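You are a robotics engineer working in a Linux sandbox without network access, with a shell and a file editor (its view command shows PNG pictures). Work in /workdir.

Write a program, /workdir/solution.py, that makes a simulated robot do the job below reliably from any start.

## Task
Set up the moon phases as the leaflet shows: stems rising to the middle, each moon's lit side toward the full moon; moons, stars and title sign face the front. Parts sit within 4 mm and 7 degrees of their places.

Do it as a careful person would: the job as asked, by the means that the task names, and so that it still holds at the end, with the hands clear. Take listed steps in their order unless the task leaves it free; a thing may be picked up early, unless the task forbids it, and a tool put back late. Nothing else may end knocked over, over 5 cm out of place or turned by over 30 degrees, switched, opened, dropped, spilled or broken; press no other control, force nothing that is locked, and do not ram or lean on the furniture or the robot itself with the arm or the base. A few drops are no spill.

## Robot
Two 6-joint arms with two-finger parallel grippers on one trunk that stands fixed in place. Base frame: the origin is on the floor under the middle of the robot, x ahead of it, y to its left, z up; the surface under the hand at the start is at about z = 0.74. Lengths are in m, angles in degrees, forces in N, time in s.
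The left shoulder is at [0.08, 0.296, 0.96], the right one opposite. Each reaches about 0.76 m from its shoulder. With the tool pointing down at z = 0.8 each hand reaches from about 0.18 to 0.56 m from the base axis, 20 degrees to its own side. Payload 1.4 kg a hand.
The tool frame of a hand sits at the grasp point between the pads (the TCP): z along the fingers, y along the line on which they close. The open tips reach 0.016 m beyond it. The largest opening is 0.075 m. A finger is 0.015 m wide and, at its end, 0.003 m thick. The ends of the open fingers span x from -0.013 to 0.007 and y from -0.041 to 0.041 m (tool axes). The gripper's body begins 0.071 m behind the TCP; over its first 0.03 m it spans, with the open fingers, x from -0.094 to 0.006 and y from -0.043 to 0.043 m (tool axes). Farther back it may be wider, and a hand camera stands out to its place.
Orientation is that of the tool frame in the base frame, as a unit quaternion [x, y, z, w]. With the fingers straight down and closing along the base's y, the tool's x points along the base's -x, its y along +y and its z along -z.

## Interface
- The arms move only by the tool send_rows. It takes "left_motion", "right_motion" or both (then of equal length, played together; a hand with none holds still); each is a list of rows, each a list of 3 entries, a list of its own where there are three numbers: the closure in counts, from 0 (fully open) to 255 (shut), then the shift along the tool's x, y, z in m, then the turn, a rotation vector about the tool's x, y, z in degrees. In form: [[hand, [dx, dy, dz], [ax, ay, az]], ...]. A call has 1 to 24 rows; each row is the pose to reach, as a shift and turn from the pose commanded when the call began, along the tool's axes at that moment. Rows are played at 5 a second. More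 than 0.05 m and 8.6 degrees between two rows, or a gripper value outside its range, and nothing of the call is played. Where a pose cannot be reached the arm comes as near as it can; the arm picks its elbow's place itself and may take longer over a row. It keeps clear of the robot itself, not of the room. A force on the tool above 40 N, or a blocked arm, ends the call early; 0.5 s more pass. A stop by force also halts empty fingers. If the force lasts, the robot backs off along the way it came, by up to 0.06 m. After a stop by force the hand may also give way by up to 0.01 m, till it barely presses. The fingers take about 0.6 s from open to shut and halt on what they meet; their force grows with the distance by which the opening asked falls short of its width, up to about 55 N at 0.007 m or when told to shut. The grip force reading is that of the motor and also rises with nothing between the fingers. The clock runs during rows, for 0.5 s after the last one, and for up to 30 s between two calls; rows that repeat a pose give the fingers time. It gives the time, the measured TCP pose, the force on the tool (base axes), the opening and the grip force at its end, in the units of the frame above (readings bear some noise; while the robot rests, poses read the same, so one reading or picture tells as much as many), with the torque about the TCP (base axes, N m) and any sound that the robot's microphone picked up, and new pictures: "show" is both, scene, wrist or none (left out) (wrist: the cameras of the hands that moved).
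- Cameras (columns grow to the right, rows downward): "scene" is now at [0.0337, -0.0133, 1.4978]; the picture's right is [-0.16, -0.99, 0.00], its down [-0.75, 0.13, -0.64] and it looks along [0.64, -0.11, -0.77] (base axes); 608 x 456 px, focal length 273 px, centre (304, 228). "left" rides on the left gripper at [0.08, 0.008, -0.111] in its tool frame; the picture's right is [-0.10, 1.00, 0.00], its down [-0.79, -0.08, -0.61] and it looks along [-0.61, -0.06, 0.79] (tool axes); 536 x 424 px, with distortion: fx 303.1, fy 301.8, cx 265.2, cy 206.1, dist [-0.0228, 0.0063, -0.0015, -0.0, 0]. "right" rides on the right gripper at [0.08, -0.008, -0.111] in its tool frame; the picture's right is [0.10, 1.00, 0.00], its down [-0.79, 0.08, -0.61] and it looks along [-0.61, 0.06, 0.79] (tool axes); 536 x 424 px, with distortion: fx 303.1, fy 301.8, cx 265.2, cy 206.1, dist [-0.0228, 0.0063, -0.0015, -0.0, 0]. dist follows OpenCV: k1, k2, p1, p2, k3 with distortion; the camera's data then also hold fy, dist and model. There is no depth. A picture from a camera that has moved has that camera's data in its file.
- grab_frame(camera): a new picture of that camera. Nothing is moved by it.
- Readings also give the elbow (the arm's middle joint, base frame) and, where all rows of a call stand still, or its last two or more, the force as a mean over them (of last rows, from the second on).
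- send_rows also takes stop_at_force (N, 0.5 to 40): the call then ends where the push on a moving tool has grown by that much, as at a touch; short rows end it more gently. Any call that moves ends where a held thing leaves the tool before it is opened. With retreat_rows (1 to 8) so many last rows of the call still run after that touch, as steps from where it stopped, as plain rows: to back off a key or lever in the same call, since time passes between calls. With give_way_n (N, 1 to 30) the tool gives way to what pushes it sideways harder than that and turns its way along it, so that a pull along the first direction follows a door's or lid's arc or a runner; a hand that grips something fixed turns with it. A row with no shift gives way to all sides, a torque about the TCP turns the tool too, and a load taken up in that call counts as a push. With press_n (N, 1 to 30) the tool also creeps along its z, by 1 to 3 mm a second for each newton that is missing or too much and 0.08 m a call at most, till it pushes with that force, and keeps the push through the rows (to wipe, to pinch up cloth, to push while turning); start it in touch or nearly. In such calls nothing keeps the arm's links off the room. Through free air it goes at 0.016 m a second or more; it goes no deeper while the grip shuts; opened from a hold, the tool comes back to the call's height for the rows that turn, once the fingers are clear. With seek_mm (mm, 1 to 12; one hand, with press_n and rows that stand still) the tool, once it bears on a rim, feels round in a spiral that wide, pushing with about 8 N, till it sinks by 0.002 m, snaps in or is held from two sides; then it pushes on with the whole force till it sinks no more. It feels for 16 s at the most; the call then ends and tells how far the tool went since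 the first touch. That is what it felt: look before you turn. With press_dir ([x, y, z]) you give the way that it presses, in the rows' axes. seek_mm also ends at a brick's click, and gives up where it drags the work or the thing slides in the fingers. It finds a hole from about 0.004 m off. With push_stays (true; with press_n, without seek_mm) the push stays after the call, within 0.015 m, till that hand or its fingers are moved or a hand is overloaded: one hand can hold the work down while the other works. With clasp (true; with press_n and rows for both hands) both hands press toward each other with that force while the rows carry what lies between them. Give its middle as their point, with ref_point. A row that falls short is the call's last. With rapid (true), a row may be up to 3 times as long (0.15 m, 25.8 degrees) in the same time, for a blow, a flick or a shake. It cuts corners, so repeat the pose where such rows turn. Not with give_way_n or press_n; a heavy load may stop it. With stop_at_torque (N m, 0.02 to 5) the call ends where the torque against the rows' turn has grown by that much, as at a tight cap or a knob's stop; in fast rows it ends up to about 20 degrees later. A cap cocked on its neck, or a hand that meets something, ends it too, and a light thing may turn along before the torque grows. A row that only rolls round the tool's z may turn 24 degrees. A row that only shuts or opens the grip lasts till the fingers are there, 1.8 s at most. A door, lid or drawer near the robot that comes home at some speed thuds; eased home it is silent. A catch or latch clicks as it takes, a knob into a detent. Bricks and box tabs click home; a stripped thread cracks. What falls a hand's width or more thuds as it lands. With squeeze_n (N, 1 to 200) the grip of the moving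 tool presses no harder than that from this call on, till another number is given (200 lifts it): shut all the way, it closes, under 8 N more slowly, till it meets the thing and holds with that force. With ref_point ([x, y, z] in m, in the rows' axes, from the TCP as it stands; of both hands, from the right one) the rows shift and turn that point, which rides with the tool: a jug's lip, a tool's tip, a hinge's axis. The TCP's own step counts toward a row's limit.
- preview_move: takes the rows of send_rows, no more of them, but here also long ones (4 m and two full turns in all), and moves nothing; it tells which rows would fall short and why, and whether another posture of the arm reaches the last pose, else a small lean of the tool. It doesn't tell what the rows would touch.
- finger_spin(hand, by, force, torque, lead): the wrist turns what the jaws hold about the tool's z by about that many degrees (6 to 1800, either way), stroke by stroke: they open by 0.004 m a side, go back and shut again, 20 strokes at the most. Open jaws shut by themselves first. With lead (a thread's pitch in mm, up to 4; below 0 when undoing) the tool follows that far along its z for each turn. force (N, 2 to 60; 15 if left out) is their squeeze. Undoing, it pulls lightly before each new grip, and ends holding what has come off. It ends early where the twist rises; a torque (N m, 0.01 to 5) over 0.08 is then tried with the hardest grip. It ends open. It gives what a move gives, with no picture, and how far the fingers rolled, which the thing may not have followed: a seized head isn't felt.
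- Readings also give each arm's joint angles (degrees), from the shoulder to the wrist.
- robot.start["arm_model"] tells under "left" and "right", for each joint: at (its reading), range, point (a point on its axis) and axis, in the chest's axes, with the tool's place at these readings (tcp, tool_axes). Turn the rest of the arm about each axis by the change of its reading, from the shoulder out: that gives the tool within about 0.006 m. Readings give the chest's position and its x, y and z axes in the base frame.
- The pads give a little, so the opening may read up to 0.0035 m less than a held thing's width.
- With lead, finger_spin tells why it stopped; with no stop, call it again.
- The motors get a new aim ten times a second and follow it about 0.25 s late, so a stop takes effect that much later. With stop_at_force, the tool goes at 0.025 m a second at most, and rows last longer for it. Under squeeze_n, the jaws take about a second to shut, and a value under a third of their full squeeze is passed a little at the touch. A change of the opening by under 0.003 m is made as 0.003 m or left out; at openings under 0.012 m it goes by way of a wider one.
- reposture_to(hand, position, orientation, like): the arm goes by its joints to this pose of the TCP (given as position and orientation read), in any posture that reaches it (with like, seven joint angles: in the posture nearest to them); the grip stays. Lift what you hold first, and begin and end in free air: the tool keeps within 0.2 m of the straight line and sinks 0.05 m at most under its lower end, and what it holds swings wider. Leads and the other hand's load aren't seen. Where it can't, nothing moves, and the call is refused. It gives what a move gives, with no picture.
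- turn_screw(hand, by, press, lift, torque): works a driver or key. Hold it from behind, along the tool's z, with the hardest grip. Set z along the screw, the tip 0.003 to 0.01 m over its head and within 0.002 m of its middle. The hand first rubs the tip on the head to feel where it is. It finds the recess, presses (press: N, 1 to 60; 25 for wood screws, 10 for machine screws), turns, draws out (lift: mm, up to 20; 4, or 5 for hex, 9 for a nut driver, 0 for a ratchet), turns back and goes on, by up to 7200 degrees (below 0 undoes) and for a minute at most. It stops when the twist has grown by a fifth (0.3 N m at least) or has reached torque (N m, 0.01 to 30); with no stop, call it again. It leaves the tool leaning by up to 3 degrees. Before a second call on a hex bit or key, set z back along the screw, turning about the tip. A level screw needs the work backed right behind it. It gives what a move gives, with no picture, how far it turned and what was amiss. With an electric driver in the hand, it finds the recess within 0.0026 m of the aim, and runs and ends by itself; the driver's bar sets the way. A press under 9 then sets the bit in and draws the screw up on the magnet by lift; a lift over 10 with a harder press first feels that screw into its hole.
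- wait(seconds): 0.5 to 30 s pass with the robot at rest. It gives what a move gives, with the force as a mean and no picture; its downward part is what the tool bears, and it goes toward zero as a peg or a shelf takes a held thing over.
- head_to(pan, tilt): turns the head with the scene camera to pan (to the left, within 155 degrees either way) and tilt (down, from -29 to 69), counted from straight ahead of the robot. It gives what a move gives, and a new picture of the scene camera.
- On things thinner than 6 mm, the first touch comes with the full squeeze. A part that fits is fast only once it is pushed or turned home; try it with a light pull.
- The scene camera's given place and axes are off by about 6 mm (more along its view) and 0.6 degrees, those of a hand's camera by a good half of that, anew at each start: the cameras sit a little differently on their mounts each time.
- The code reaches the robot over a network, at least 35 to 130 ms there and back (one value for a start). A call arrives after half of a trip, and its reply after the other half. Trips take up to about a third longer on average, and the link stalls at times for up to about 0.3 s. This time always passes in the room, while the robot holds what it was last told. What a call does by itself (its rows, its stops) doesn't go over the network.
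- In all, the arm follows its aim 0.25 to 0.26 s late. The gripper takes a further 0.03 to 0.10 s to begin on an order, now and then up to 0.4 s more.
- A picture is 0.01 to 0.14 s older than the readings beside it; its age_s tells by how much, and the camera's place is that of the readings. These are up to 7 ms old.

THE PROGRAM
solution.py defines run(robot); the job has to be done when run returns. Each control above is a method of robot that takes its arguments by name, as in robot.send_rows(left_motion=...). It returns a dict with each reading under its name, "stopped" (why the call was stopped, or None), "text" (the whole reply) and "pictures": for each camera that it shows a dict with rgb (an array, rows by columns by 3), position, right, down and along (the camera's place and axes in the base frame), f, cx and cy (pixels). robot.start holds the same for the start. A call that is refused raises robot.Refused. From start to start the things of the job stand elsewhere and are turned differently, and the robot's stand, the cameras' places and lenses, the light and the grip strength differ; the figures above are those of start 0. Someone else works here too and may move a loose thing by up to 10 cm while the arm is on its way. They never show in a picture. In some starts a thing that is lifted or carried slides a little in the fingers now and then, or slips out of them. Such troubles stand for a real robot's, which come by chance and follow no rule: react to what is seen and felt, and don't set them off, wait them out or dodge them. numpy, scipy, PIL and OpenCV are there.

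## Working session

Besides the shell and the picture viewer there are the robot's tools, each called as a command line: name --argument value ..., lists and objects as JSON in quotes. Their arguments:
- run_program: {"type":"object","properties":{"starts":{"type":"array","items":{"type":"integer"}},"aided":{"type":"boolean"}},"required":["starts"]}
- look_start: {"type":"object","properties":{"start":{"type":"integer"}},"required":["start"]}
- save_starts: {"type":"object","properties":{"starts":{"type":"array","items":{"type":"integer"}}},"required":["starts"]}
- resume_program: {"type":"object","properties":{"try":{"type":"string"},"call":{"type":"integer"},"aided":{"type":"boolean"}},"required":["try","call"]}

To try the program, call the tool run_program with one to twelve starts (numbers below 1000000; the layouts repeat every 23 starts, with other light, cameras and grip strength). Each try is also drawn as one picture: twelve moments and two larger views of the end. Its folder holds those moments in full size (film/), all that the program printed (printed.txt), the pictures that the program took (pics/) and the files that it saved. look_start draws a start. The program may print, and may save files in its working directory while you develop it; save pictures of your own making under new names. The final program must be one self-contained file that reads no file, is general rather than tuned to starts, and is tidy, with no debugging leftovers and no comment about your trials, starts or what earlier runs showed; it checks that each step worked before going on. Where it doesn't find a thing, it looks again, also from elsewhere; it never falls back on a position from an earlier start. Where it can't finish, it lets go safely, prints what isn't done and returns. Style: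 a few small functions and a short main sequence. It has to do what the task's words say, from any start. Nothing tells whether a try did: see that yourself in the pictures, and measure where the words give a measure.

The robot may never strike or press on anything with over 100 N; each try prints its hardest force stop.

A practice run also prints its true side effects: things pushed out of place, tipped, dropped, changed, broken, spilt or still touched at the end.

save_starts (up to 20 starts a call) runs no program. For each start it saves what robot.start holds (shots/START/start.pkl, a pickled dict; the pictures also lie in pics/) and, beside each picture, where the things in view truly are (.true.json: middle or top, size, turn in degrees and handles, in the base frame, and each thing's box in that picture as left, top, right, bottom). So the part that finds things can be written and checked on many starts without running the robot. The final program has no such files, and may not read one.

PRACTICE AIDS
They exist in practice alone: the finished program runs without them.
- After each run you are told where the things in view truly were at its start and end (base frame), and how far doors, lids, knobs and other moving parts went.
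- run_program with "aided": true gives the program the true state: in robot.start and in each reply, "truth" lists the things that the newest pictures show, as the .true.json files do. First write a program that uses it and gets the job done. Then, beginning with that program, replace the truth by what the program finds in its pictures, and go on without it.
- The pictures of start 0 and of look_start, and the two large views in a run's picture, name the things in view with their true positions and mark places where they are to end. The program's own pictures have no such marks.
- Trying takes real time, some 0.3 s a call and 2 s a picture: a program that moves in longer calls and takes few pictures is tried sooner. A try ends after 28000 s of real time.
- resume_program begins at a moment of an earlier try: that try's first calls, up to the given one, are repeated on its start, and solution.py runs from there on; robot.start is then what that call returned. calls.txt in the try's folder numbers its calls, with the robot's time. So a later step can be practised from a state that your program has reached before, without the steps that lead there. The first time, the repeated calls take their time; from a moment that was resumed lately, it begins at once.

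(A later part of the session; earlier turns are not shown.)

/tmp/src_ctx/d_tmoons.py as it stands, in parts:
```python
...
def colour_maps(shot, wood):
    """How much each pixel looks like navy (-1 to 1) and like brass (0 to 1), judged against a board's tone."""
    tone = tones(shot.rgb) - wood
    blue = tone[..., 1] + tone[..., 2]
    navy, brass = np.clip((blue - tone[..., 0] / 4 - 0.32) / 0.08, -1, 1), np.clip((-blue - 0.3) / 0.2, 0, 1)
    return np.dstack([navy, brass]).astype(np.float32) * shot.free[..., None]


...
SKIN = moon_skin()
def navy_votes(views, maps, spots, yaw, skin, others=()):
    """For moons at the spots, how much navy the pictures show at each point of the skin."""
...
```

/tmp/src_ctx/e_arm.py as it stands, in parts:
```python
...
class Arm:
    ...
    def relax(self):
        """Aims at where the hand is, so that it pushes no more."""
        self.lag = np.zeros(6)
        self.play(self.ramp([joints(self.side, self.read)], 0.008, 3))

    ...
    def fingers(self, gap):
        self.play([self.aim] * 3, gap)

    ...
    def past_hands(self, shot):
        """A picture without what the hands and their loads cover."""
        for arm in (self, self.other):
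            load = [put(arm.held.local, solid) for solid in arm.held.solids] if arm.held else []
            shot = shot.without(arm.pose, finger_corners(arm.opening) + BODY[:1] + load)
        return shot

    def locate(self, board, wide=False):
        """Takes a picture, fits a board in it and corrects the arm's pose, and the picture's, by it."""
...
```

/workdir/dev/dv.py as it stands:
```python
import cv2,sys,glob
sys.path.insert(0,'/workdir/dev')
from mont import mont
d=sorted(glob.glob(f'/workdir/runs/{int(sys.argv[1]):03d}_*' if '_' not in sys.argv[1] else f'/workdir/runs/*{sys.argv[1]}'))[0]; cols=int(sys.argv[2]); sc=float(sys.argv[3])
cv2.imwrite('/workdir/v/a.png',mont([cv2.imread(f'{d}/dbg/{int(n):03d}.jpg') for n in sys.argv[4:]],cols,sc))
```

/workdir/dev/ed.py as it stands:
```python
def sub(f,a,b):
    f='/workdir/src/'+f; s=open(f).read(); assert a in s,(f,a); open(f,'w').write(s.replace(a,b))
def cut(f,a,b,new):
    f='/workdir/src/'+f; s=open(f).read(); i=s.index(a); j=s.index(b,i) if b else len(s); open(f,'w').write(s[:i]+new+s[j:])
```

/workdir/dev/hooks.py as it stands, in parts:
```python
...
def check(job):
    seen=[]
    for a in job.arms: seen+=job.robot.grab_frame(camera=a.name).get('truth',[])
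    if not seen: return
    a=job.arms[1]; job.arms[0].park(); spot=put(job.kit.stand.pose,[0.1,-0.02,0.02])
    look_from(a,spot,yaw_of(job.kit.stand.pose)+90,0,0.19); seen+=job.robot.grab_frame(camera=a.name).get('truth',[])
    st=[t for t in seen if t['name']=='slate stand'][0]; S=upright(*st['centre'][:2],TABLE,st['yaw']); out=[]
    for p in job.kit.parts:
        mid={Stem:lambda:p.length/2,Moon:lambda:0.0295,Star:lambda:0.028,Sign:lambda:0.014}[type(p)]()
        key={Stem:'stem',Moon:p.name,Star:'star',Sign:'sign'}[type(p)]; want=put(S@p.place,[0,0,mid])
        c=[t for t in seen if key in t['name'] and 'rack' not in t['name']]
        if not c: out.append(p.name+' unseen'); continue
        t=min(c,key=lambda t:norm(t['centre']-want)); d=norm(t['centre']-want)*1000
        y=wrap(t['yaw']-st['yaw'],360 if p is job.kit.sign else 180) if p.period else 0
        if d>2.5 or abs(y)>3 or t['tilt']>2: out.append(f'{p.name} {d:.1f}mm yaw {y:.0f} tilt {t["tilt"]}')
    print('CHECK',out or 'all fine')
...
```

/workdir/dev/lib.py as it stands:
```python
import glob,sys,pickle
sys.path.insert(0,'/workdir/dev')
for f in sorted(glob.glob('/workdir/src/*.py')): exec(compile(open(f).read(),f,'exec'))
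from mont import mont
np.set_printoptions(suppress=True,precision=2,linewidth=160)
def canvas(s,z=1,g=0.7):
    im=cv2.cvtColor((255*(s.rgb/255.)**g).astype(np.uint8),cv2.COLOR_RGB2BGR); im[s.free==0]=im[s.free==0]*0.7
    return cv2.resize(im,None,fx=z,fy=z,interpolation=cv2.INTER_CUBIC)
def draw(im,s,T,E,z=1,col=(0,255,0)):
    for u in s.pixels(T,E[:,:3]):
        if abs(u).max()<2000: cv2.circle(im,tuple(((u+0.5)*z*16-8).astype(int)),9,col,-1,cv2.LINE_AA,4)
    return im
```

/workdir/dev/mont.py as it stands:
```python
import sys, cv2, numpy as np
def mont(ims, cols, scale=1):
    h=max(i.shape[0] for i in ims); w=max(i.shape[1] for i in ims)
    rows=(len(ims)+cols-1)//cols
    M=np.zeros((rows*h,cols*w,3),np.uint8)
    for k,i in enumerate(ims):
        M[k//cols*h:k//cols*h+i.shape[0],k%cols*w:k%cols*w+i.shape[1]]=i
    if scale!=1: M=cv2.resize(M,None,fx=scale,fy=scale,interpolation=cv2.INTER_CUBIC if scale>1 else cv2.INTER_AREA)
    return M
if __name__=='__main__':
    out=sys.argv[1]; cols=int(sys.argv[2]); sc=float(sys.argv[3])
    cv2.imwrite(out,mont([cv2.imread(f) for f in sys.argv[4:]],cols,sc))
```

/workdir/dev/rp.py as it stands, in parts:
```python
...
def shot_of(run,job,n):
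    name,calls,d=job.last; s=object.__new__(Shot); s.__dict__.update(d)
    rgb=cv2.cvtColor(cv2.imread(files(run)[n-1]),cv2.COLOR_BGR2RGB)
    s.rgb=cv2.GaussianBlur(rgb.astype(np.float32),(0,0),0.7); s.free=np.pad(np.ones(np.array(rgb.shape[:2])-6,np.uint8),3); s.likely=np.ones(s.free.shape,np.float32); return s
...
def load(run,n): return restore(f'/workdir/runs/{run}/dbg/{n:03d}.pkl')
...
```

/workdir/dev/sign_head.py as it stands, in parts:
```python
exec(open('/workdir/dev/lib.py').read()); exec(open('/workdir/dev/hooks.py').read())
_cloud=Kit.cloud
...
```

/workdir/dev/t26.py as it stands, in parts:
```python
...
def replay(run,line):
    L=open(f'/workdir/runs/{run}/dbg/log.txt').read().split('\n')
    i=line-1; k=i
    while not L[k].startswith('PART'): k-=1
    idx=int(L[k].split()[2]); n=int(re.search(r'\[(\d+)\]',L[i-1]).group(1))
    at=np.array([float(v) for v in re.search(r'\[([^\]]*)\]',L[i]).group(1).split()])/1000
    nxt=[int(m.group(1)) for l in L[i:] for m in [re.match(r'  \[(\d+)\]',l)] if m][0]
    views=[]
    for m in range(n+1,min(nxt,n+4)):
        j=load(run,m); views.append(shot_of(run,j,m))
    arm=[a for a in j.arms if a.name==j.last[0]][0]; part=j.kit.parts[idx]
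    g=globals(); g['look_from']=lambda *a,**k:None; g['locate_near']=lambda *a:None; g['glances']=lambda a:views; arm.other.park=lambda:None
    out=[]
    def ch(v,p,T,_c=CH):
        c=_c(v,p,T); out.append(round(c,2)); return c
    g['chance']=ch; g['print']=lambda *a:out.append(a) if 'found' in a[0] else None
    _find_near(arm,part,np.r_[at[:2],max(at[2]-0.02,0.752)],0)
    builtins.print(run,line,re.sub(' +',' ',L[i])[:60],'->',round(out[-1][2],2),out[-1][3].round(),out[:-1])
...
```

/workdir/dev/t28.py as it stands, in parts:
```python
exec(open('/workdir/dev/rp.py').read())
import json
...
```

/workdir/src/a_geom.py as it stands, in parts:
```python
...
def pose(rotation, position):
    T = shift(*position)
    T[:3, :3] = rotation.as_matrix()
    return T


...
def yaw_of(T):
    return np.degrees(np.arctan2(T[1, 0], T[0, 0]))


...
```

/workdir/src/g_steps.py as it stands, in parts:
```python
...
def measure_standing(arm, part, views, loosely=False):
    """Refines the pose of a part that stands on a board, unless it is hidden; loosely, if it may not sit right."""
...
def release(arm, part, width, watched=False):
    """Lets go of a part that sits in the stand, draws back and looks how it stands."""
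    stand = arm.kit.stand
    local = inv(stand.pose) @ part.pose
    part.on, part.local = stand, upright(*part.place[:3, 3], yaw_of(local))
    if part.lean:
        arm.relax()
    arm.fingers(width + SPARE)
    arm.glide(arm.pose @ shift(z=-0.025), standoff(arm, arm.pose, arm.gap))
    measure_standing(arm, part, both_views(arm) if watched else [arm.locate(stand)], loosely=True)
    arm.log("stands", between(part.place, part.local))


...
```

```bash
cd /workdir && python - <<'E'
exec(open('dev/ed.py').read())
sub('g_steps.py','''    if part.lean:
        arm.relax()
    arm.fingers(width + SPARE)
''','''    if part.lean:
        arm.relax()
        arm.fingers(0.0125)
    arm.fingers(0.024 if part.lean else width + SPARE)
''')
sub('g_steps.py','''    """Lets go of a part that sits in the stand, draws back and looks how it stands."""''',
'''    """Lets go of a part that sits in the stand, draws back and looks how it stands.

    The leaning sign drops upright between the half open fingers, which then open wide so as not to tip it again.
    """''')
E
python - <<'E'
s=open('/workdir/dev/hooks.py').read()
s=s.replace("""    st=[t for t in seen if t['name']=='slate stand'][0]; S=""","""    seen+=job.robot.grab_frame(camera='scene').get('truth',[])
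    st=[t for t in seen if t['name']=='slate stand'][0]; S=""")
open('/workdir/dev/hooks.py','w').write(s)
E
sed -n '/^PART.* 16 title/,$p' runs/067_start246/dbg/log.txt | grep -v " q 0\.[6-9]\|new spot\|flat \|TRUE" | sed 's/  */ /g' | cut -c1-140 | head -90
```

```text
PART 1095 16 title sign
title sign left 0.004 tilt 10 [-0.02 0. 0.03] 0 0.8443947444618057
 [330] l grasp [-0.1 4.3 26.2 0.2 -0.2 0. ]
 [331] l grasp [-0.9 -2.8 0.1 -0.1 -0.2 -0.1]
 [332] l grasp [-1.6 -3.3 -1.6 -1. 0.5 0.2]
 [333] l grasp [ 0.9 -0.3 1.8 -0.9 -0.2 0.1]
 opening 0.0032
 [334] l in hand [ 0.4 0.4 0.3 -0. -0.5 -0.2]
 place 0
TEXT 1126 stopped in row 4 (left hand): the held thing left the tool; the commanded pose is now the measured one
SETBACK left arm: the title sign has slipped out
PART 1133 16 title sign
 found title sign 0.3275488069414317 [424.21 90.74 748.06] 84.93042555134596 spot [442.5 90. 752. ]
 found title sign 0.2930074510627619 [397.1 79.56 746.54] 81.7964183698816 spot [455.52 20.14 760. ]
 found title sign 0.4490967750549316 [396.95 86.65 786.74] 105.30527811387815 spot [360. 100. 752.]
 found title sign 0.15333333333333332 [406.14 -53.51 794.77] 55.848154650306356 spot [ 342.5 -110. 752. ]
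 found title sign 0.4676158460852218 [400.27 81.18 741.46] 78.0953153733683 spot [442.5 90. 752. ]
 found title sign 0.7428571428571429 [395.42 77.47 758.98] 78.74463353203839 spot [455.52 20.14 760. ]
 at rest [390.53 75.53 771.41] 78.74463353203839
retrieve title sign right True [ 47. -12.12 14. ] [ 0.63 0.2 -0.75]
 [362] r loose 0.42 3 [16.1 3.5 1.9 -2.2 3.2 0.3]
 [363] r loose 0.39 [ 0.2 -0.1 0.5 0. -0.2 -0. ]
 [364] r loose 0.44 [-0.2 -0. 0.6 0. -0.2 -0. ]
 opening 0.0
SETBACK the title sign is not where it was
PART 1222 16 title sign
 [365] r stand q 0.51 [ 2.6 -2.5 -1.9 0.9 -0.1 -0.1]
 found title sign 0.21467361896415876 [427.03 12.39 757.11] 63.307291565004505 spot [470. -40. 752.]
 found title sign 0.24210853868974122 [407.47 98.61 779.19] 81.8925442537289 spot [390.53 75.53 760. ]
 found title sign 0.5341783629523383 [389.7 75.35 765.66] 84.01211581326098 spot [390.53 75.53 801.36]
 found title sign 0.5424412833319769 [410.68 50.47 752.92] 73.12124097218836 spot [357.5 105. 752. ]
 found title sign 0.16541353383458646 [391.73 -48.5 794.37] 63.457892035159524 spot [ 340. -110. 752.]
 found title sign 0.07653761294580275 [455.21 3.83 750.41] 98.90413136911849 spot [470. -40. 752.]
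 found title sign 0.4448450009028117 [432.64 54.59 745.81] 89.05267251758183 spot [390.53 75.53 760. ]
 found title sign 0.149812734082397 [399.64 68.53 778.59] 141.7072855733707 spot [390.53 75.53 801.36]
 found title sign 0.37777777777777777 [404.9 98.65 757.32] 113.19534523840919 spot [357.5 105. 752. ]
 found title sign 0.2269463119506836 [373.73 -51.02 796.59] 78.6697628982894 spot [ 340. -110. 752.]
 at rest [410.68 50.47 752.92] 106.87875902781164
drag title sign right [414.82 41.68 768.73] [ 25.88 -96.59 0. ] [-0.64 0.2 -0.74]
 [408] r loose 0.31 3 [17.6 -3.7 2.6 0.7 -1. 1.4]
SETBACK the title sign is not where it was
PART 1348 16 title sign
 [409] r stand q 0.54 [ 2.3 -2.3 -1.6 1.2 -0.2 -0.2]
 found title sign 0.16675289502867466 [430.01 -11.45 749.78] 64.25803252077189 spot [470. -40. 752.]
 found title sign 0.4673723249293085 [386.77 89.61 740.18] 94.57205319869793 spot [410.68 50.47 760. ]
 found title sign 0.534030924088977 [413.38 55.02 741.59] 66.83852918657396 spot [357.5 100. 752. ]
 found title sign 0.13848124643799606 [394.57 -45.38 796.09] 92.29236164279956 spot [ 342.5 -110. 752. ]
 found title sign 0.16704176558929235 [413.1 23.46 786.65] 102.11118534875582 spot [470. -40. 752.]
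 found title sign 0.3933949788411458 [440.03 32.91 749.89] 84.08436495263301 spot [410.68 50.47 760. ]
 found title sign 0.3333333333333333 [399.62 53.21 770.12] 136.2180798954221 spot [357.5 100. 752. ]
 found title sign 0.12781352755389636 [405.1 -48.41 798.56] 63.15006946014448 spot [ 342.5 -110. 752. ]
 at rest [413.38 55.02 741.59] 113.16147081342604
drag title sign left [417.52 58.9 759.62] [25.88 96.59 0. ] [-0.34 -0.24 -0.91]
 [444] l loose 0.20 3 [ -2.7 -12. -15.5 1.3 0.9 1.4]
SETBACK the title sign is not where it was
PART 1451 16 title sign
 [445] r stand q 0.52 [ 2.1 -2.7 -3.6 0.5 -0.2 0.3]
 found title sign 0.17214700271343364 [441.94 12.33 736.17] 137.79306918207104 spot [470. -40. 752.]
 found title sign 0.40725806451612906 [391.68 73.82 757.56] 79.6378728466727 spot [413.38 55.02 760. ]
 found title sign 0.31645569620253167 [369.3 85.81 802.7 ] 50.386952556473354 spot [357.5 102.5 752. ]
 found title sign 0.18522576406492408 [384.8 -45.99 812.79] 57.03875052588207 spot [ 342.5 -110. 752. ]
 found title sign 0.15492957746478872 [412.91 21.35 788.08] 102.07854118900366 spot [470. -40. 752.]
 found title sign 0.47896440129449835 [385.75 88.02 753.23] 80.01223966998192 spot [413.38 55.02 760. ]
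 found title sign 0.46724929809570315 [388.56 94.01 791.14] 105.398148990617 spot [357.5 102.5 752. ]
 found title sign 0.2332783508300781 [372.21 -45.58 799.46] 64.67080549153386 spot [ 342.5 -110. 752. ]
 found title sign 0.055227641401619745 [467.36 -13.52 769.88] 98.67519172624829 spot [470. -40. 752.]
 found title sign 0.4766949152542373 [416.62 88.19 745.25] 85.71416985452753 spot [413.38 55.02 760. ]
 found title sign 0.3804921362135145 [396.55 80.2 791.53] 98.24175999419022 spot [357.5 102.5 752. ]
 found title sign 0.1111111111111111 [477.28 -6.91 750.46] 6.22758065378771 spot [ 342.5 -110. 752. ]
 at rest [383.56 82.8 772.41] 80.01223966998192
retrieve title sign right True [-42.43 -13.79 14. ] [-0. -0.17 -0.98]
 [496] r loose 0.46 3 [-4.5 19.8 2.6 1.6 2.5 0.3]
SETBACK the title sign lies too close to others
PART 1599 16 title sign
 [497] r stand q 0.51 [ 2.5 -2.6 -0.3 0.2 -0.5 -0.9]
 found title sign 0.19647397411112882 [428.44 13.74 757.71] 136.7303259010308 spot [470. -40. 752.]
 found title sign 0.7651006711409396 [428.49 40.54 770.69] 116.91172706352118 spot [383.56 82.8 760. ]
 at rest [432.07 38.96 767.58] 63.08827293647882
drag title sign right [432.07 34.9 786.13] [ -0. -100. 0.] [-0.34 0. -0.94]
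 [508] r loose 0.36 3 [-8.6 4. -4.8 1.3 0.9 0.6]
 [509] r loose 0.34 [ 0.2 0.5 -0.5 -0. 0.4 0. ]
 [510] r loose 0.36 [-0.5 -0.1 -0.4 0. 0.1 -0.1]
 [510] r dragged [ 98.6 4.6 -21.3 -1.2 0. 0.3]
SETBACK the title sign is not where it was
PART 1653 16 title sign
 [511] r stand q 0.45 [ 0.9 3.1 -0.9 -0.3 -2. -1.2]
 found title sign 0.1121571079181258 [447.79 -21.39 760.45] 4.737505923103739 spot [482.5 -67.5 752. ]
 [515] r stand q 0.50 [-0. -1.8 2. 1. 0.5 0.4]
 found title sign 0.050637528747664313 [455.42 -14.96 739.6 ] 82.546394963122 spot [432.07 -41.04 760. ]
 found title sign 0.13566334954984896 [403.57 -62.5 789.17] 102.79841104214215 spot [ 342.5 -112.5 752. ]
```

```bash
cd /workdir && sed -n '/^PART 1133/,/^PART 1222/p' runs/067_start246/dbg/log.txt | grep " q \|found" | sed 's/  */ /g' | cut -c1-100; python dev/dv.py 067_start246 3 0.55 338 342 346 354 358 362
```

```text
 [335] l stand q 0.60 [ 3.8 4.3 -1.9 0.4 0.2 0.1]
 found title sign 0.3275488069414317 [424.21 90.74 748.06] 84.93042555134596 spot [442.5 90. 752. ]
 [339] l stand q 0.64 [-0.9 -2.2 -1.1 -0.6 -0.2 0.2]
 found title sign 0.2930074510627619 [397.1 79.56 746.54] 81.7964183698816 spot [455.52 20.14 760. ]
 [343] l stand q 0.76 [ 1.1 1.3 2.1 -0.2 0.2 -0.2]
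 found title sign 0.4490967750549316 [396.95 86.65 786.74] 105.30527811387815 spot [360. 100. 752.]
 [347] r stand q 0.62 [ 1.8 -2.1 -1.5 0.4 -0.4 -0.3]
 found title sign 0.15333333333333332 [406.14 -53.51 794.77] 55.848154650306356 spot [ 342.5 -110. 7
 [351] l stand q 0.60 [-0.4 1. 1.1 0.9 -0.3 -0.2]
 found title sign 0.4676158460852218 [400.27 81.18 741.46] 78.0953153733683 spot [442.5 90. 752. ]
 [355] l stand q 0.62 [-0.3 -0.1 -0.3 -0.5 0.2 0.2]
 found title sign 0.7428571428571429 [395.42 77.47 758.98] 78.74463353203839 spot [455.52 20.14 760.
 [359] r stand q 0.65 [ 1.6 -0.6 -0.7 0.3 -0.8 0.1]
```

View /workdir/v/a.png

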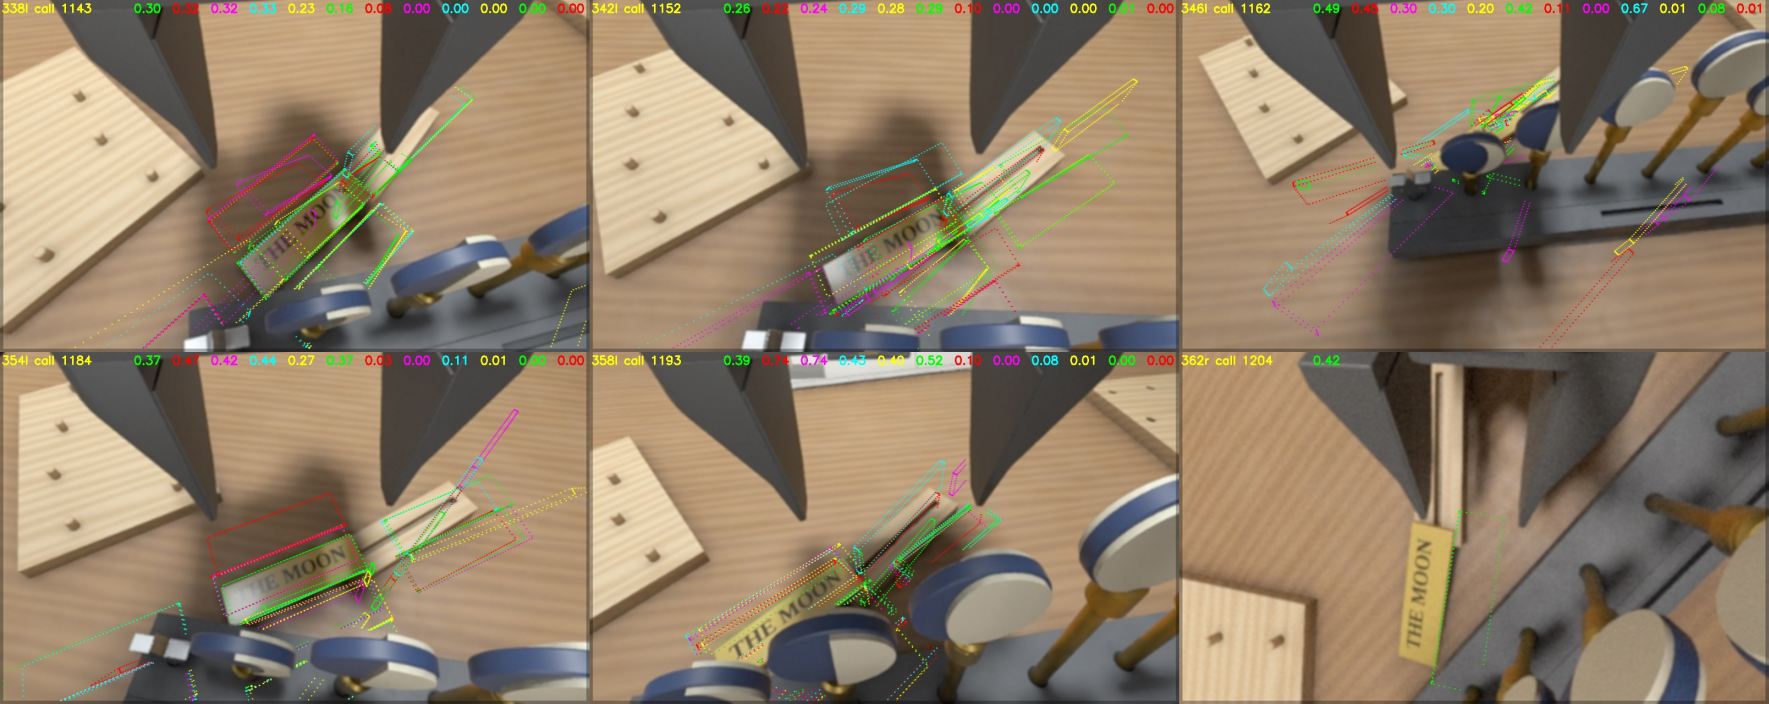

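```bash
cd /workdir && sed -n '/final full moon/,$p' runs/067_start247/dbg/log.txt | grep -v " q 0\.[6-9]\|new spot\|flat \|final star\|TRUE star\|final full\|TRUE full\|gibbous\| off 0\| opening\|grasp" | sed 's/  */ /g; s/\(\.[0-9]\)[0-9]*/\1/g' | cut -c1-140 | head -90; cat src/d_tmoons.py
```

```text
 [305] l final half moon [-0.7 -0.5 -0.2 -0.6 3.6 2.5]
 TRUE half moon [ 0.1 -1.2 0.2] tilt 3 vs 3.6 off 1.6
 [305] l final half moon [-0.2 0. 0.1 0.8 3.7 -1.8]
 TRUE half moon [ 0.4 0.4 -0.1] tilt 4 vs 3.7 off 2.1
 [305] l final crescent moon [-0.1 -0.7 -0.2 1.4 5.7 1.3]
 TRUE crescent moon [-0.2 -1.4 0.4] tilt 6 vs 5.9 off 3.9
 [305] l final crescent moon [-0.6 0.3 -0.1 1.3 3.7 0. ]
 TRUE crescent moon [0.7 0.4 0.2] tilt 4 vs 3.9 off 1.8
 [305] l final title sign [ 0.2 0. 1. -0.9 0. -0. ]
 lit full moon 0.0 0.0
 lit half moon 104.0 -71.7
 lit half moon 98.1 -79.5
 lit crescent moon 116.8 133.5
SETBACK lit side wrong crescent moon
 lit crescent moon 158.5 111.1
PART 1041 12 crescent moon
 twist crescent moon right 0.0 tilt 15 [ 0. -0. 0.0] 178.6 -162.2 -0.6
 [309] r in hand [-0.6 0.3 -1.5 0.5 0.5 -0.6]
 [309] r swing -160.1 [ -0. -0.3 -0.3 9.8 -2.4 178.9]
 [310] r swing -0.3 [-0.5 -0.9 -1. -0.7 0.5 19.4]
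 [311] r stands [-1.1 -0.9 0.2 0.2 0.1 21.4]
 twist crescent moon right 0.0 tilt 15 [-0. 0. 0.0] -21.3 -21.3 0.8
 [315] r in hand [-0.8 -0.2 -2.4 -1.5 -0. -1.2]
 [315] r swing -18.0 [ 0.6 0.5 0.3 1.6 0. 18. ]
 [316] r swing -0.3 [-0.3 -0.9 1.6 0.5 0.2 0.3]
 [317] r stands [ 0.1 0.4 0.2 0.5 -0. 0.1]
 tight way left -0.0 clear 0.0 at 1.0 arms 0.3 fix in travel
 [321] l final half moon [-0.7 -0.6 -0.4 -0.6 3.5 1.6]
 TRUE half moon [ 0.1 -1.3 0.4] tilt 4 vs 3.6 off 1.5
 [321] l final half moon [-0.3 0. 0.1 0.7 3.7 -1.6]
 TRUE half moon [0.4 0.4 0. ] tilt 4 vs 3.8 off 2.1
 [321] l final crescent moon [-1.7 -0.3 -0.5 -1.7 -5.7 0.8]
 TRUE crescent moon [-0.6 -1.4 0.7] tilt 6 vs 5.9 off 5.4
 [321] l final crescent moon [-0.5 0.2 -0.1 1.4 3.8 0.3]
 TRUE crescent moon [0.5 0.5 0.2] tilt 4 vs 4.0 off 2.0
 [321] l final title sign [ 0.6 -0.1 -0.2 -2.4 0. 0. ]
 lit full moon 0.0 0.0
 lit half moon 92.5 -44.5
 lit half moon 86.5 -72.8
 lit crescent moon 124.5 156.0
SETBACK lit side wrong crescent moon
 lit crescent moon 121.2 85.5
PART 1095 12 crescent moon
 twist crescent moon right 0.0 tilt 0 [ 0. -0. 0.0] 179.1 -171.3 0.1
 [325] r in hand [ 0.7 -0.1 -0.9 1.2 0. -0. ]
 [325] r swing -172.4 [ -3. 0.9 -0.7 10.8 -0.6 -177.8]
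 [326] r stand q 0.5 [-0.6 2.6 3.3 -0.1 -0.3 0.3]
 [326] r swing -0.5 [ 3.9 -1. 3.6 -0.2 -0. 10. ]
 [327] r stands [ 1. -0.6 -0.1 -0.8 -0.6 9.7]
 twist crescent moon right 0.0 tilt 15 [-0. 0. 0.0] -9.6 -9.6 0.8
 [330] r stand q 0.5 [ 0.7 0.2 0.8 -0.1 0.2 0. ]
 [331] r in hand [-0.5 0.1 0.6 -1.3 0.6 -1.3]
 [331] r swing -8.5 [-0.9 -0.8 -0.2 0.9 0.6 8.5]
 [332] r swing -0.7 [-0.4 -1.4 1.4 -1. 0.1 0.7]
 [333] r stands [-0.2 -0.2 0.1 -1.6 0.1 0.2]
 [337] l final half moon [ 0.4 -1. -0.4 0.9 5. 6.7]
 TRUE half moon [-0. -1.3 0.5] tilt 5 vs 5.1 off 3.9
 [337] l final half moon [-0.4 0.1 -0. 0.8 3.6 -0.9]
 TRUE half moon [0.5 0.3 0.1] tilt 4 vs 3.7 off 2.0
 [337] l final crescent moon [-0.4 -0.3 -0.6 -2.9 3.3 1.5]
 TRUE crescent moon [-0.7 -1.8 0.7] tilt 5 vs 4.4 off 2.3
 [337] l final crescent moon [-0.6 0.3 -0.3 1.3 3.4 1. ]
 TRUE crescent moon [0.8 0.3 0.3] tilt 4 vs 3.6 off 1.6
 [337] l final title sign [ 0.7 -0.3 -0.4 -3.2 0. 0. ]
 lit full moon 0.0 0.0
 lit half moon 42.9 -34.8
 lit half moon 97.3 -77.4
 lit crescent moon 112.5 75.5
 lit crescent moon 138.8 89.7
LOST undone ['half moon']


# ---------------------------------------------------------------- telling the moons apart

def board_tone(shot, board):
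    pixels = shot.pixels(board.pose, board.points)[:, None]
    return np.median(tones(sample(shot.rgb, pixels))[sample(shot.free, pixels) > 0], 0)


def colour_maps(shot, wood):
    """How much each pixel looks like navy (-1 to 1) and like brass (0 to 1), judged against a board's tone."""
    tone = tones(shot.rgb) - wood
    blue = tone[..., 1] + tone[..., 2]
    navy, brass = np.clip((blue - tone[..., 0] / 4 - 0.32) / 0.08, -1, 1), np.clip((-blue - 0.3) / 0.2, 0, 1)
    return np.dstack([navy, brass]).astype(np.float32) * shot.free[..., None]


def moon_skin():
    """Evenly spread points on a moon's rim and faces: position, normal, and x in parts of the half chord."""
    outward = arc(np.zeros(3), 1, np.arange(-20, 201, 10), v=(0, 0, 1))[:, :3]
    rim = [np.c_[Moon.radius * outward + [0, y, 0], outward, -np.ones(len(outward)) * 2] for y in (-0.0015, 0.0015)]
    disc = lattice(span(-0.0195, 0.0195, 0.003), [0], span(-0.018, 0.018, 0.004))
    disc = disc[norm(disc, axis=1) < 0.0205]
    chord = disc[:, 0] / np.sqrt(Moon.radius ** 2 - disc[:, 2] ** 2)
    faces = [np.c_[disc + [0, 0.004 * s, 0], np.tile([0, s, 0], (len(disc), 1)), chord] for s in (1, -1)]
    return np.vstack(rim + faces) + [0, 0, Moon.middle, 0, 0, 0, 0]


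SKIN = moon_skin()


def navy_votes(views, maps, spots, yaw, skin, others=()):
    """For moons at the spots, how much navy the pictures show at each point of the skin."""
    votes, turned = 0, moved(turn("z", yaw), skin[:, :6])
    points = spots[:, None] + turned[:, :3]
    for shot, image in zip(views, maps):
        sight = shot.camera[:3, 3] - points
        weight = np.clip((sight * turned[:, 3:]).sum(2) / norm(sight, axis=2), 0, 1)
        weight *= in_sight(points.mean(0), shot.camera[:3, 3], others)
        votes += weight * sample(image[..., 0], shot.pixels(np.eye(4), points))
    return votes


def moon_spots(views, maps, spots, count):
    """The poses, among the spots and all yaws, at which rims and sockets of standing moons are seen best."""
    socket = spots[:, None] + lattice([0], [0], (0.001, 0.005, 0.009))
    brass = sum(sample(image[..., 1], shot.pixels(np.eye(4), socket)).mean(1) for shot, image in zip(views, maps))
    likely = np.argsort(-brass)[:1200]
    spots, yaws, rim = spots[likely], np.arange(0, 180, 12), SKIN[SKIN[:, 6] < -1][::2]
    scores = np.array([4 * navy_votes(views, maps, spots, yaw, rim).mean(1) + brass[likely] for yaw in yaws])
    found = []
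    for _ in range(count):
        k, i = np.unravel_index(scores.argmax(), scores.shape)
        found.append(upright(*spots[i], yaws[k]))
        scores[:, norm(spots - spots[i], axis=1) < 0.024] = -9
    return found


def phase_fits(views, maps, T, others, moons):
    """For each of the moons, the pose near T in which its dark part explains the most navy, and how much."""
    spots, yaws = T[:3, 3] + lattice(*[span(-0.006, 0.006, 0.002)] * 2, [0]), np.arange(0, 360, 10)
    votes = np.array([navy_votes(views, maps, spots, yaw, SKIN, others) for yaw in yaws])
    fits = []
    for moon in moons:
        scores = votes @ (SKIN[:, 6] < moon.terminator)
        k, i = np.unravel_index(scores.argmax(), scores.shape)
        fits.append((scores[k, i], upright(*spots[i], yaws[k])))
    return fits


def lit_side_wrong(moon, views, maps):
    """Whether a moon's dark part is clearly seen on the side where its lit part is believed to be."""
    dark = (SKIN[:, 6] < moon.terminator) & (SKIN[:, 6] > -2)
    believed, turned = [navy_votes(views, maps, moon.pose[None, :3, 3], yaw_of(moon.pose) + half, SKIN)[0] @ dark for half in (0, 180)]
    print("   lit", moon.name, believed, turned)
    return turned > believed + 10


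def name_moons(kit, moons, views):
    """Finds the moons that stand on their rack and tells each one's phase and lit side."""
    rack = kit.moon_rack
    maps = [colour_maps(shot, board_tone(shot, rack)) for shot in views]
    spots = put(rack.pose, lattice(span(-0.075, 0.075, 0.0025), span(-0.11, 0.11, 0.0025), rack.size[2:]))
    poses = moon_spots(views, maps, spots, len(moons))
    cores = [(T, moons[0].cores[0]) for T in poses]
    fits = [phase_fits(views, maps, T, cores[:j] + cores[j + 1:], moons) for j, T in enumerate(poses)]
    merit = np.array([[score - abs(wrap(yaw_of(T) - yaw_of(kit.stand.pose @ moon.place))) / 1000
                       for moon, (score, T) in zip(moons, row)] for row in fits])
    for j, i in zip(*linear_sum_assignment(-merit)):
        moon, T = moons[i], fits[j][i][1]
        others = [(inv(T) @ M, faces) for M, faces in cores[:j] + cores[j + 1:]]
        seen, _ = fit(views, lambda eye: unhidden(moon.edges(eye), eye, others), T,
                      [0.003, 0.003, 0.001, 0.3, 0.3, 8], (5, 3, 2, 2))
        moon.on, moon.local = rack, inv(rack.pose) @ upright(*seen[:2, 3], T[2, 3], yaw_of(seen))
```

```bash
cd /workdir && cat > dev/t29.py <<'E'
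exec(open('/workdir/dev/rp.py').read())
import re
print=lambda *a,**k:None
for run in sys.argv[1:]:
    L=open(f'/workdir/runs/{run}/dbg/log.txt').read()
    for n in map(int,re.findall(r'\[(\d+)\] l final full moon',L)):
        views=[];maps=[]
        for k in range(n-3,n+1):
            j=load(run,k); s=shot_of(run,j,k); arm=[a for a in j.arms if a.name==j.last[0]][0]; arm.look=lambda: s
            views.append(arm.past_hands(arm.locate(j.kit.stand))); maps.append(colour_maps(views[-1],arm.wood))
        out=[]
        for m in j.kit.moons[1:]:
            try: measure_standing(j.arms[0],m,views,loosely=True)
            except Missing: out.append('missing'); continue
            dark=(SKIN[:,6]<m.terminator)&(SKIN[:,6]>-2); r=[]
            for spot in (m.pose[:3,3],put(m.pose,[0,0,m.middle])-[0,0,m.middle]):
                b,t=[navy_votes(views,maps,spot[None],yaw_of(m.pose)+h,SKIN)[0]@dark for h in (0,180)]; r.append(b-t)
            out.append('%4.0f>%4.0f'%tuple(r))
        builtins.print(run,n,' | '.join(out))
E
python dev/t29.py 067_start247 067_start243 067_start237 065_start231 065_start232 065_start240 2>&1 | tail -20
```

```text
067_start247 305   80>  91 |   95>  95 |  176> 225 |  178> 230 |  -17>  74 |   47>  81
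067_start247 321   68>  81 |   80>  80 |  137> 186 |  159> 198 |  -32> -77 |   36>  62
067_start247 337   71>  78 |  104> 103 |   78> 146 |  175> 226 |   37>  50 |   49>  68
067_start243 317   70>  66 |   82>  79 |  126> 157 |  162> 199 |   39>  59 |   20>  70
067_start243 327   94>  91 |   80>  79 |  173> 214 |  153> 182 |   47>  61 |   18>  62
067_start237 356   87>  86 |   66>  77 |  152> 190 |  181> 219 |   21>  75 |   52>  76
065_start231 316   67>  72 |   89>  85 |  161> 190 |  172> 206 |   49>  75 |   63>  78
065_start232 319   82>  79 |   83>  92 |  150> 183 |  158> 198 |   52>  72 |   51>  78
065_start240 326   71>  77 |   86>  83 |  150> 180 |  149> 188 |   49>  70 |   60>  76
```

```bash
cd /workdir && grep -n "^PART\|SETBACK\|TEXT" runs/067_start245/dbg/log.txt | sed 's/  */ /g' | cut -c1-150 | sed -n '8,70p'
```

```text
215:PART 275 3 72 mm stem
261:PART 321 4 72 mm stem
310:PART 371 5 50 mm stem
359:PART 428 6 50 mm stem
402:PART 474 7 full moon
409:SETBACK something is in the left hand's way
411:PART 498 7 full moon
415:SETBACK the full moon is not where it was
416:PART 514 7 full moon
428:SETBACK the moon rack is not where it was
430:PART 550 7 full moon
437:SETBACK something is in the left hand's way
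439:PART 568 7 full moon
443:SETBACK the full moon is not where it was
445:PART 588 7 full moon
469:SETBACK something is in the left hand's way
470:PART 637 7 full moon
479:SETBACK something is in the left hand's way
480:PART 669 8 gibbous moon
489:TEXT 681 stopped in row 4 (left hand): the force on the tool passed its limit at 45 N (the readings are from after the stop); the commanded pose i
490:SETBACK left arm: stopped in row 4 (left hand): the force on the tool passed its limit at 45 N (the readings are from after the stop); the command
491:PART 692 8 gibbous moon
497:SETBACK the gibbous moon is not where it was
498:PART 710 8 gibbous moon
563:PART 787 9 gibbous moon
638:PART 873 10 half moon
716:PART 959 11 half moon
761:PART 1004 12 crescent moon
822:PART 1082 13 crescent moon
825:SETBACK the crescent moon is not where it was
826:PART 1094 13 crescent moon
895:PART 1170 14 star
1113:SETBACK the star does not go in
1114:PART 1423 14 star
1262:PART 1580 15 star
1323:SETBACK the right hand does not get to the star
1325:PART 1653 15 star
1344:PART 1673 16 title sign
1355:SETBACK the left hand does not get to the title sign
1356:PART 1702 16 title sign
1367:SETBACK the left hand does not get to the title sign
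1368:PART 1733 16 title sign
1436:PART 1798 7 full moon
1488:PART 1887 12 crescent moon
```

```bash
cd /workdir && grep -n "0.0125)" src/g_steps.py && python - <<'E'
exec(open('dev/ed.py').read())
sub('d_tmoons.py','''    believed, turned = [navy_votes(views, maps, moon.pose[None, :3, 3], yaw_of(moon.pose) + half, SKIN)[0] @ dark for half in (0, 180)]
''','''    spot = put(moon.pose, [[0, 0, moon.middle]]) - [0, 0, moon.middle]
    believed, turned = [navy_votes(views, maps, spot, yaw_of(moon.pose) + half, SKIN)[0] @ dark for half in (0, 180)]
''')
sub('d_tmoons.py','return turned > believed + 10','return turned > believed + 20')
E
sed -n '402,500p' runs/067_start245/dbg/log.txt | grep -v "new spot\|flat " | sed 's/  */ /g; s/\(\.[0-9][0-9]\)[0-9]*/\1/g' | cut -c1-130
```

```text
169:        arm.fingers(0.0125)
PART 474 7 full moon
full moon left 0.04 tilt 20 [-0. 0. 0.04] 0 1.62
 [129] l moon rack q 0.64 [-4.6 -0.7 -7.2 1.2 0.9 -1.1]
 [130] l moon rack q 0.60 [-0.1 0.3 -0.2 -0.1 0. -0.1]
 [130] l grasp [-21.3 -10.7 4.6 -0.8 -0.5 -2.2]
 [131] l moon rack q 0.56 [-0.2 0. -0. 0.1 -0. 0.2]
 [131] l grasp [-2.5 1.3 0.5 1.1 -0.2 2.7]
SETBACK something is in the left hand's way
 tight way left -0.00 clear 0.00 at 0.0 arms 0.45 full moon in travel
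PART 498 7 full moon
full moon left 0.00 tilt 20 [-0. 0. 0.05] 0 1.44
 [132] l moon rack q 0.55 [-1.6 -0.5 -0.1 0.1 0.4 0.4]
 [133] l moon rack q 0.52 [ 0.2 -2.6 0.7 0.2 -0.1 0.1]
SETBACK the full moon is not where it was
PART 514 7 full moon
 [134] l moon rack q 0.67 [-1.1 0.1 0.5 0.1 0.2 0.2]
 found full moon 0.75 [546.31 329.42 793.23] 1.53 spot [548.72 329.66 791. ]
 at rest [548.72 329.66 791. ] 0.0
full moon left 0.00 tilt 35 [-0. 0. 0.06] 0 1.38
 [138] l moon rack q 0.52 [-1.2 -1.1 -0.8 0.1 -0. -0.2]
 [139] l moon rack q 0.55 [-0.2 -2.1 0. 0.2 -0.1 0.2]
 [139] l grasp [-12.7 -16.9 5.7 -0.4 -0.3 -1.8]
 [140] l moon rack q 0.28 [ 0. 0. 0. -0. 0. -0.]
SETBACK the moon rack is not where it was
 tight way left -0.01 clear -0.00 at 0.0 arms 0.40 full moon in travel
PART 550 7 full moon
full moon left 0.04 tilt 20 [-0. 0. 0.04] 0 1.35
 [141] l moon rack q 0.58 [-0.9 1.2 -0.1 -0.2 0.1 0.4]
 [142] l moon rack q 0.56 [-0.4 0.4 -0.2 0.2 0. -0.1]
 [142] l grasp [-22.2 -8.5 3. -0.9 -1.5 -1.7]
 [143] l moon rack q 0.56 [ 0.3 -0.2 -0.5 0.3 -0.1 0.1]
 [143] l grasp [ 0.1 2.3 -0.6 -0.4 0.4 0.8]
SETBACK something is in the left hand's way
 tight way left -0.00 clear 0.00 at 0.0 arms 0.45 moon rack in travel
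PART 568 7 full moon
full moon left 0.00 tilt 35 [-0. 0. 0.06] 0 1.11
 [144] l moon rack q 0.53 [-2.6 -0.8 -0.3 0.1 -0.2 0.3]
 [145] l moon rack q 0.52 [ 0.1 -2.5 0.3 0.1 -0. 0.3]
SETBACK the full moon is not where it was
 tight way left -0.00 clear -0.00 at 0.0 arms 0.43 crescent moon in travel
PART 588 7 full moon
 [146] l moon rack q 0.68 [-0.6 0.8 0.2 0.1 0.3 0.4]
 found full moon 0.74 [562.01 337.77 792.08] 1.15 spot [563.98 337.41 791. ]
 at rest [563.98 337.41 791. ] 0.0
full moon left 0.04 tilt 20 [-0. 0. 0.04] 0 1.07
 [150] l moon rack q 0.58 [-1. 1.1 0.5 -0.3 -0.1 0.1]
 [151] l moon rack q 0.58 [-0.1 -0.6 -0.2 0.1 0.2 -0.1]
 [151] l grasp [-22.9 -9.5 2.6 -0.8 -1.5 -0.2]
 [152] l moon rack q 0.53 [ 0.6 0.4 -0.4 0.3 -0.2 0.1]
 [152] l grasp [ 1.8 -0.5 0.2 -0.1 0.2 -0.4]
 opening 0.04
 [153] l moon rack q 0.57 [-0.5 -0.5 -0.2 0.1 -0. 0.1]
 [153] l in hand [1.9 0.4 0.1 0.7 0.7 0.7]
 place -180
 [154] l stand q 0.82 [ 1.8 -4.9 -2.4 -0.5 -0.5 0.3]
 [155] l stand q 0.86 [ 0. 0.4 0.1 -0. -0.1 0. ]
 [156] r stand q 0.86 [-5.1 -2.2 0.8 -0.6 1.5 -0.1]
 merits [(array([31., 38., 58., 82.]), np.float64(23.0)), (array([29., 35., 57., 82.]), np.float64(22.0))] [-0. 0.1 0.19]
 [156] l hand [0.82 0.71 0.86] 38.0 [-0.1 0. -0.1 -0. 0. 0. ]
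 TRUE full moon [ 0.4 0.2 -0.9] tilt 4 vs 1.5
 [156] l align [ 10.4 8.5 -12.9 -0.4 -1.4 -0.5]
SETBACK something is in the left hand's way
PART 637 7 full moon
 place -180
 [157] l stand q 0.84 [-0.7 -2.6 -2.8 -0.3 -0.2 0.7]
 [158] l stand q 0.83 [ 0.1 -0.1 0. -0. -0. -0. ]
 [159] r stand q 0.89 [-4.9 -2.2 -0.2 -0. 1.4 -0.1]
 merits [(array([44., 51., 48., 78.]), np.float64(21.0)), (array([39., 48., 46., 77.]), np.float64(17.0))] [-0.02 0.09 0.12]
 [159] l hand [0.86 0.62 0.83] 51.0 [-0.1 0. -0. 0. 0.1 -0. ]
 TRUE full moon [ 1.4 0.6 -0.9] tilt 5 vs 2.0
 [159] l align [ 13.5 13.1 -11.9 0.6 -2. -0.7]
SETBACK something is in the left hand's way
PART 669 8 gibbous moon
gibbous moon left 0.00 tilt 25 [ 0. -0. 0.05] 0 1.53
 [160] l moon rack q 0.69 [-2.2 -3.2 0.8 0.1 0.4 0.4]
 [161] l moon rack q 0.60 [ 0. -1.4 0.8 0.2 0.2 0.2]
 [161] l grasp [ -5. -10.1 22.6 -1.4 -1.2 -1.2]
 [162] l moon rack q 0.38 [-18.4 -10.3 -4.4 -0.7 -0.3 -1.3]
 [162] l grasp [-1.6 -8.4 15.6 -0.4 1.7 1.2]
 [163] l moon rack q 0.57 [-0.8 -7.2 8.2 0.4 -0.2 -0.5]
 [163] l grasp [-5.9 -7.3 22.4 3.1 -0.3 1.1]
TEXT 681 stopped in row 4 (left hand): the force on the tool passed its limit at 45 N (the readings are from after the stop); the 
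SETBACK left arm: stopped in row 4 (left hand): the force on the tool passed its limit at 45 N (the readings are from after the st
PART 692 8 gibbous moon
gibbous moon left 0.00 tilt 25 [ 0. -0. 0.05] 0 1.25
 [164] l moon rack q 0.55 [-1.8 -0.8 0.5 0.3 0.6 0.4]
 [165] l moon rack q 0.60 [ 0.1 -2.4 0.1 -0.1 -0.5 0.4]
 [165] l grasp [ 0.1 7.4 22.4 -0.8 1.2 -0.1]
 [166] l moon rack q 0.54 [ 0.1 0.1 0.1 0.1 0.4 -0.2]
SETBACK the gibbous moon is not where it was
PART 710 8 gibbous moon
```

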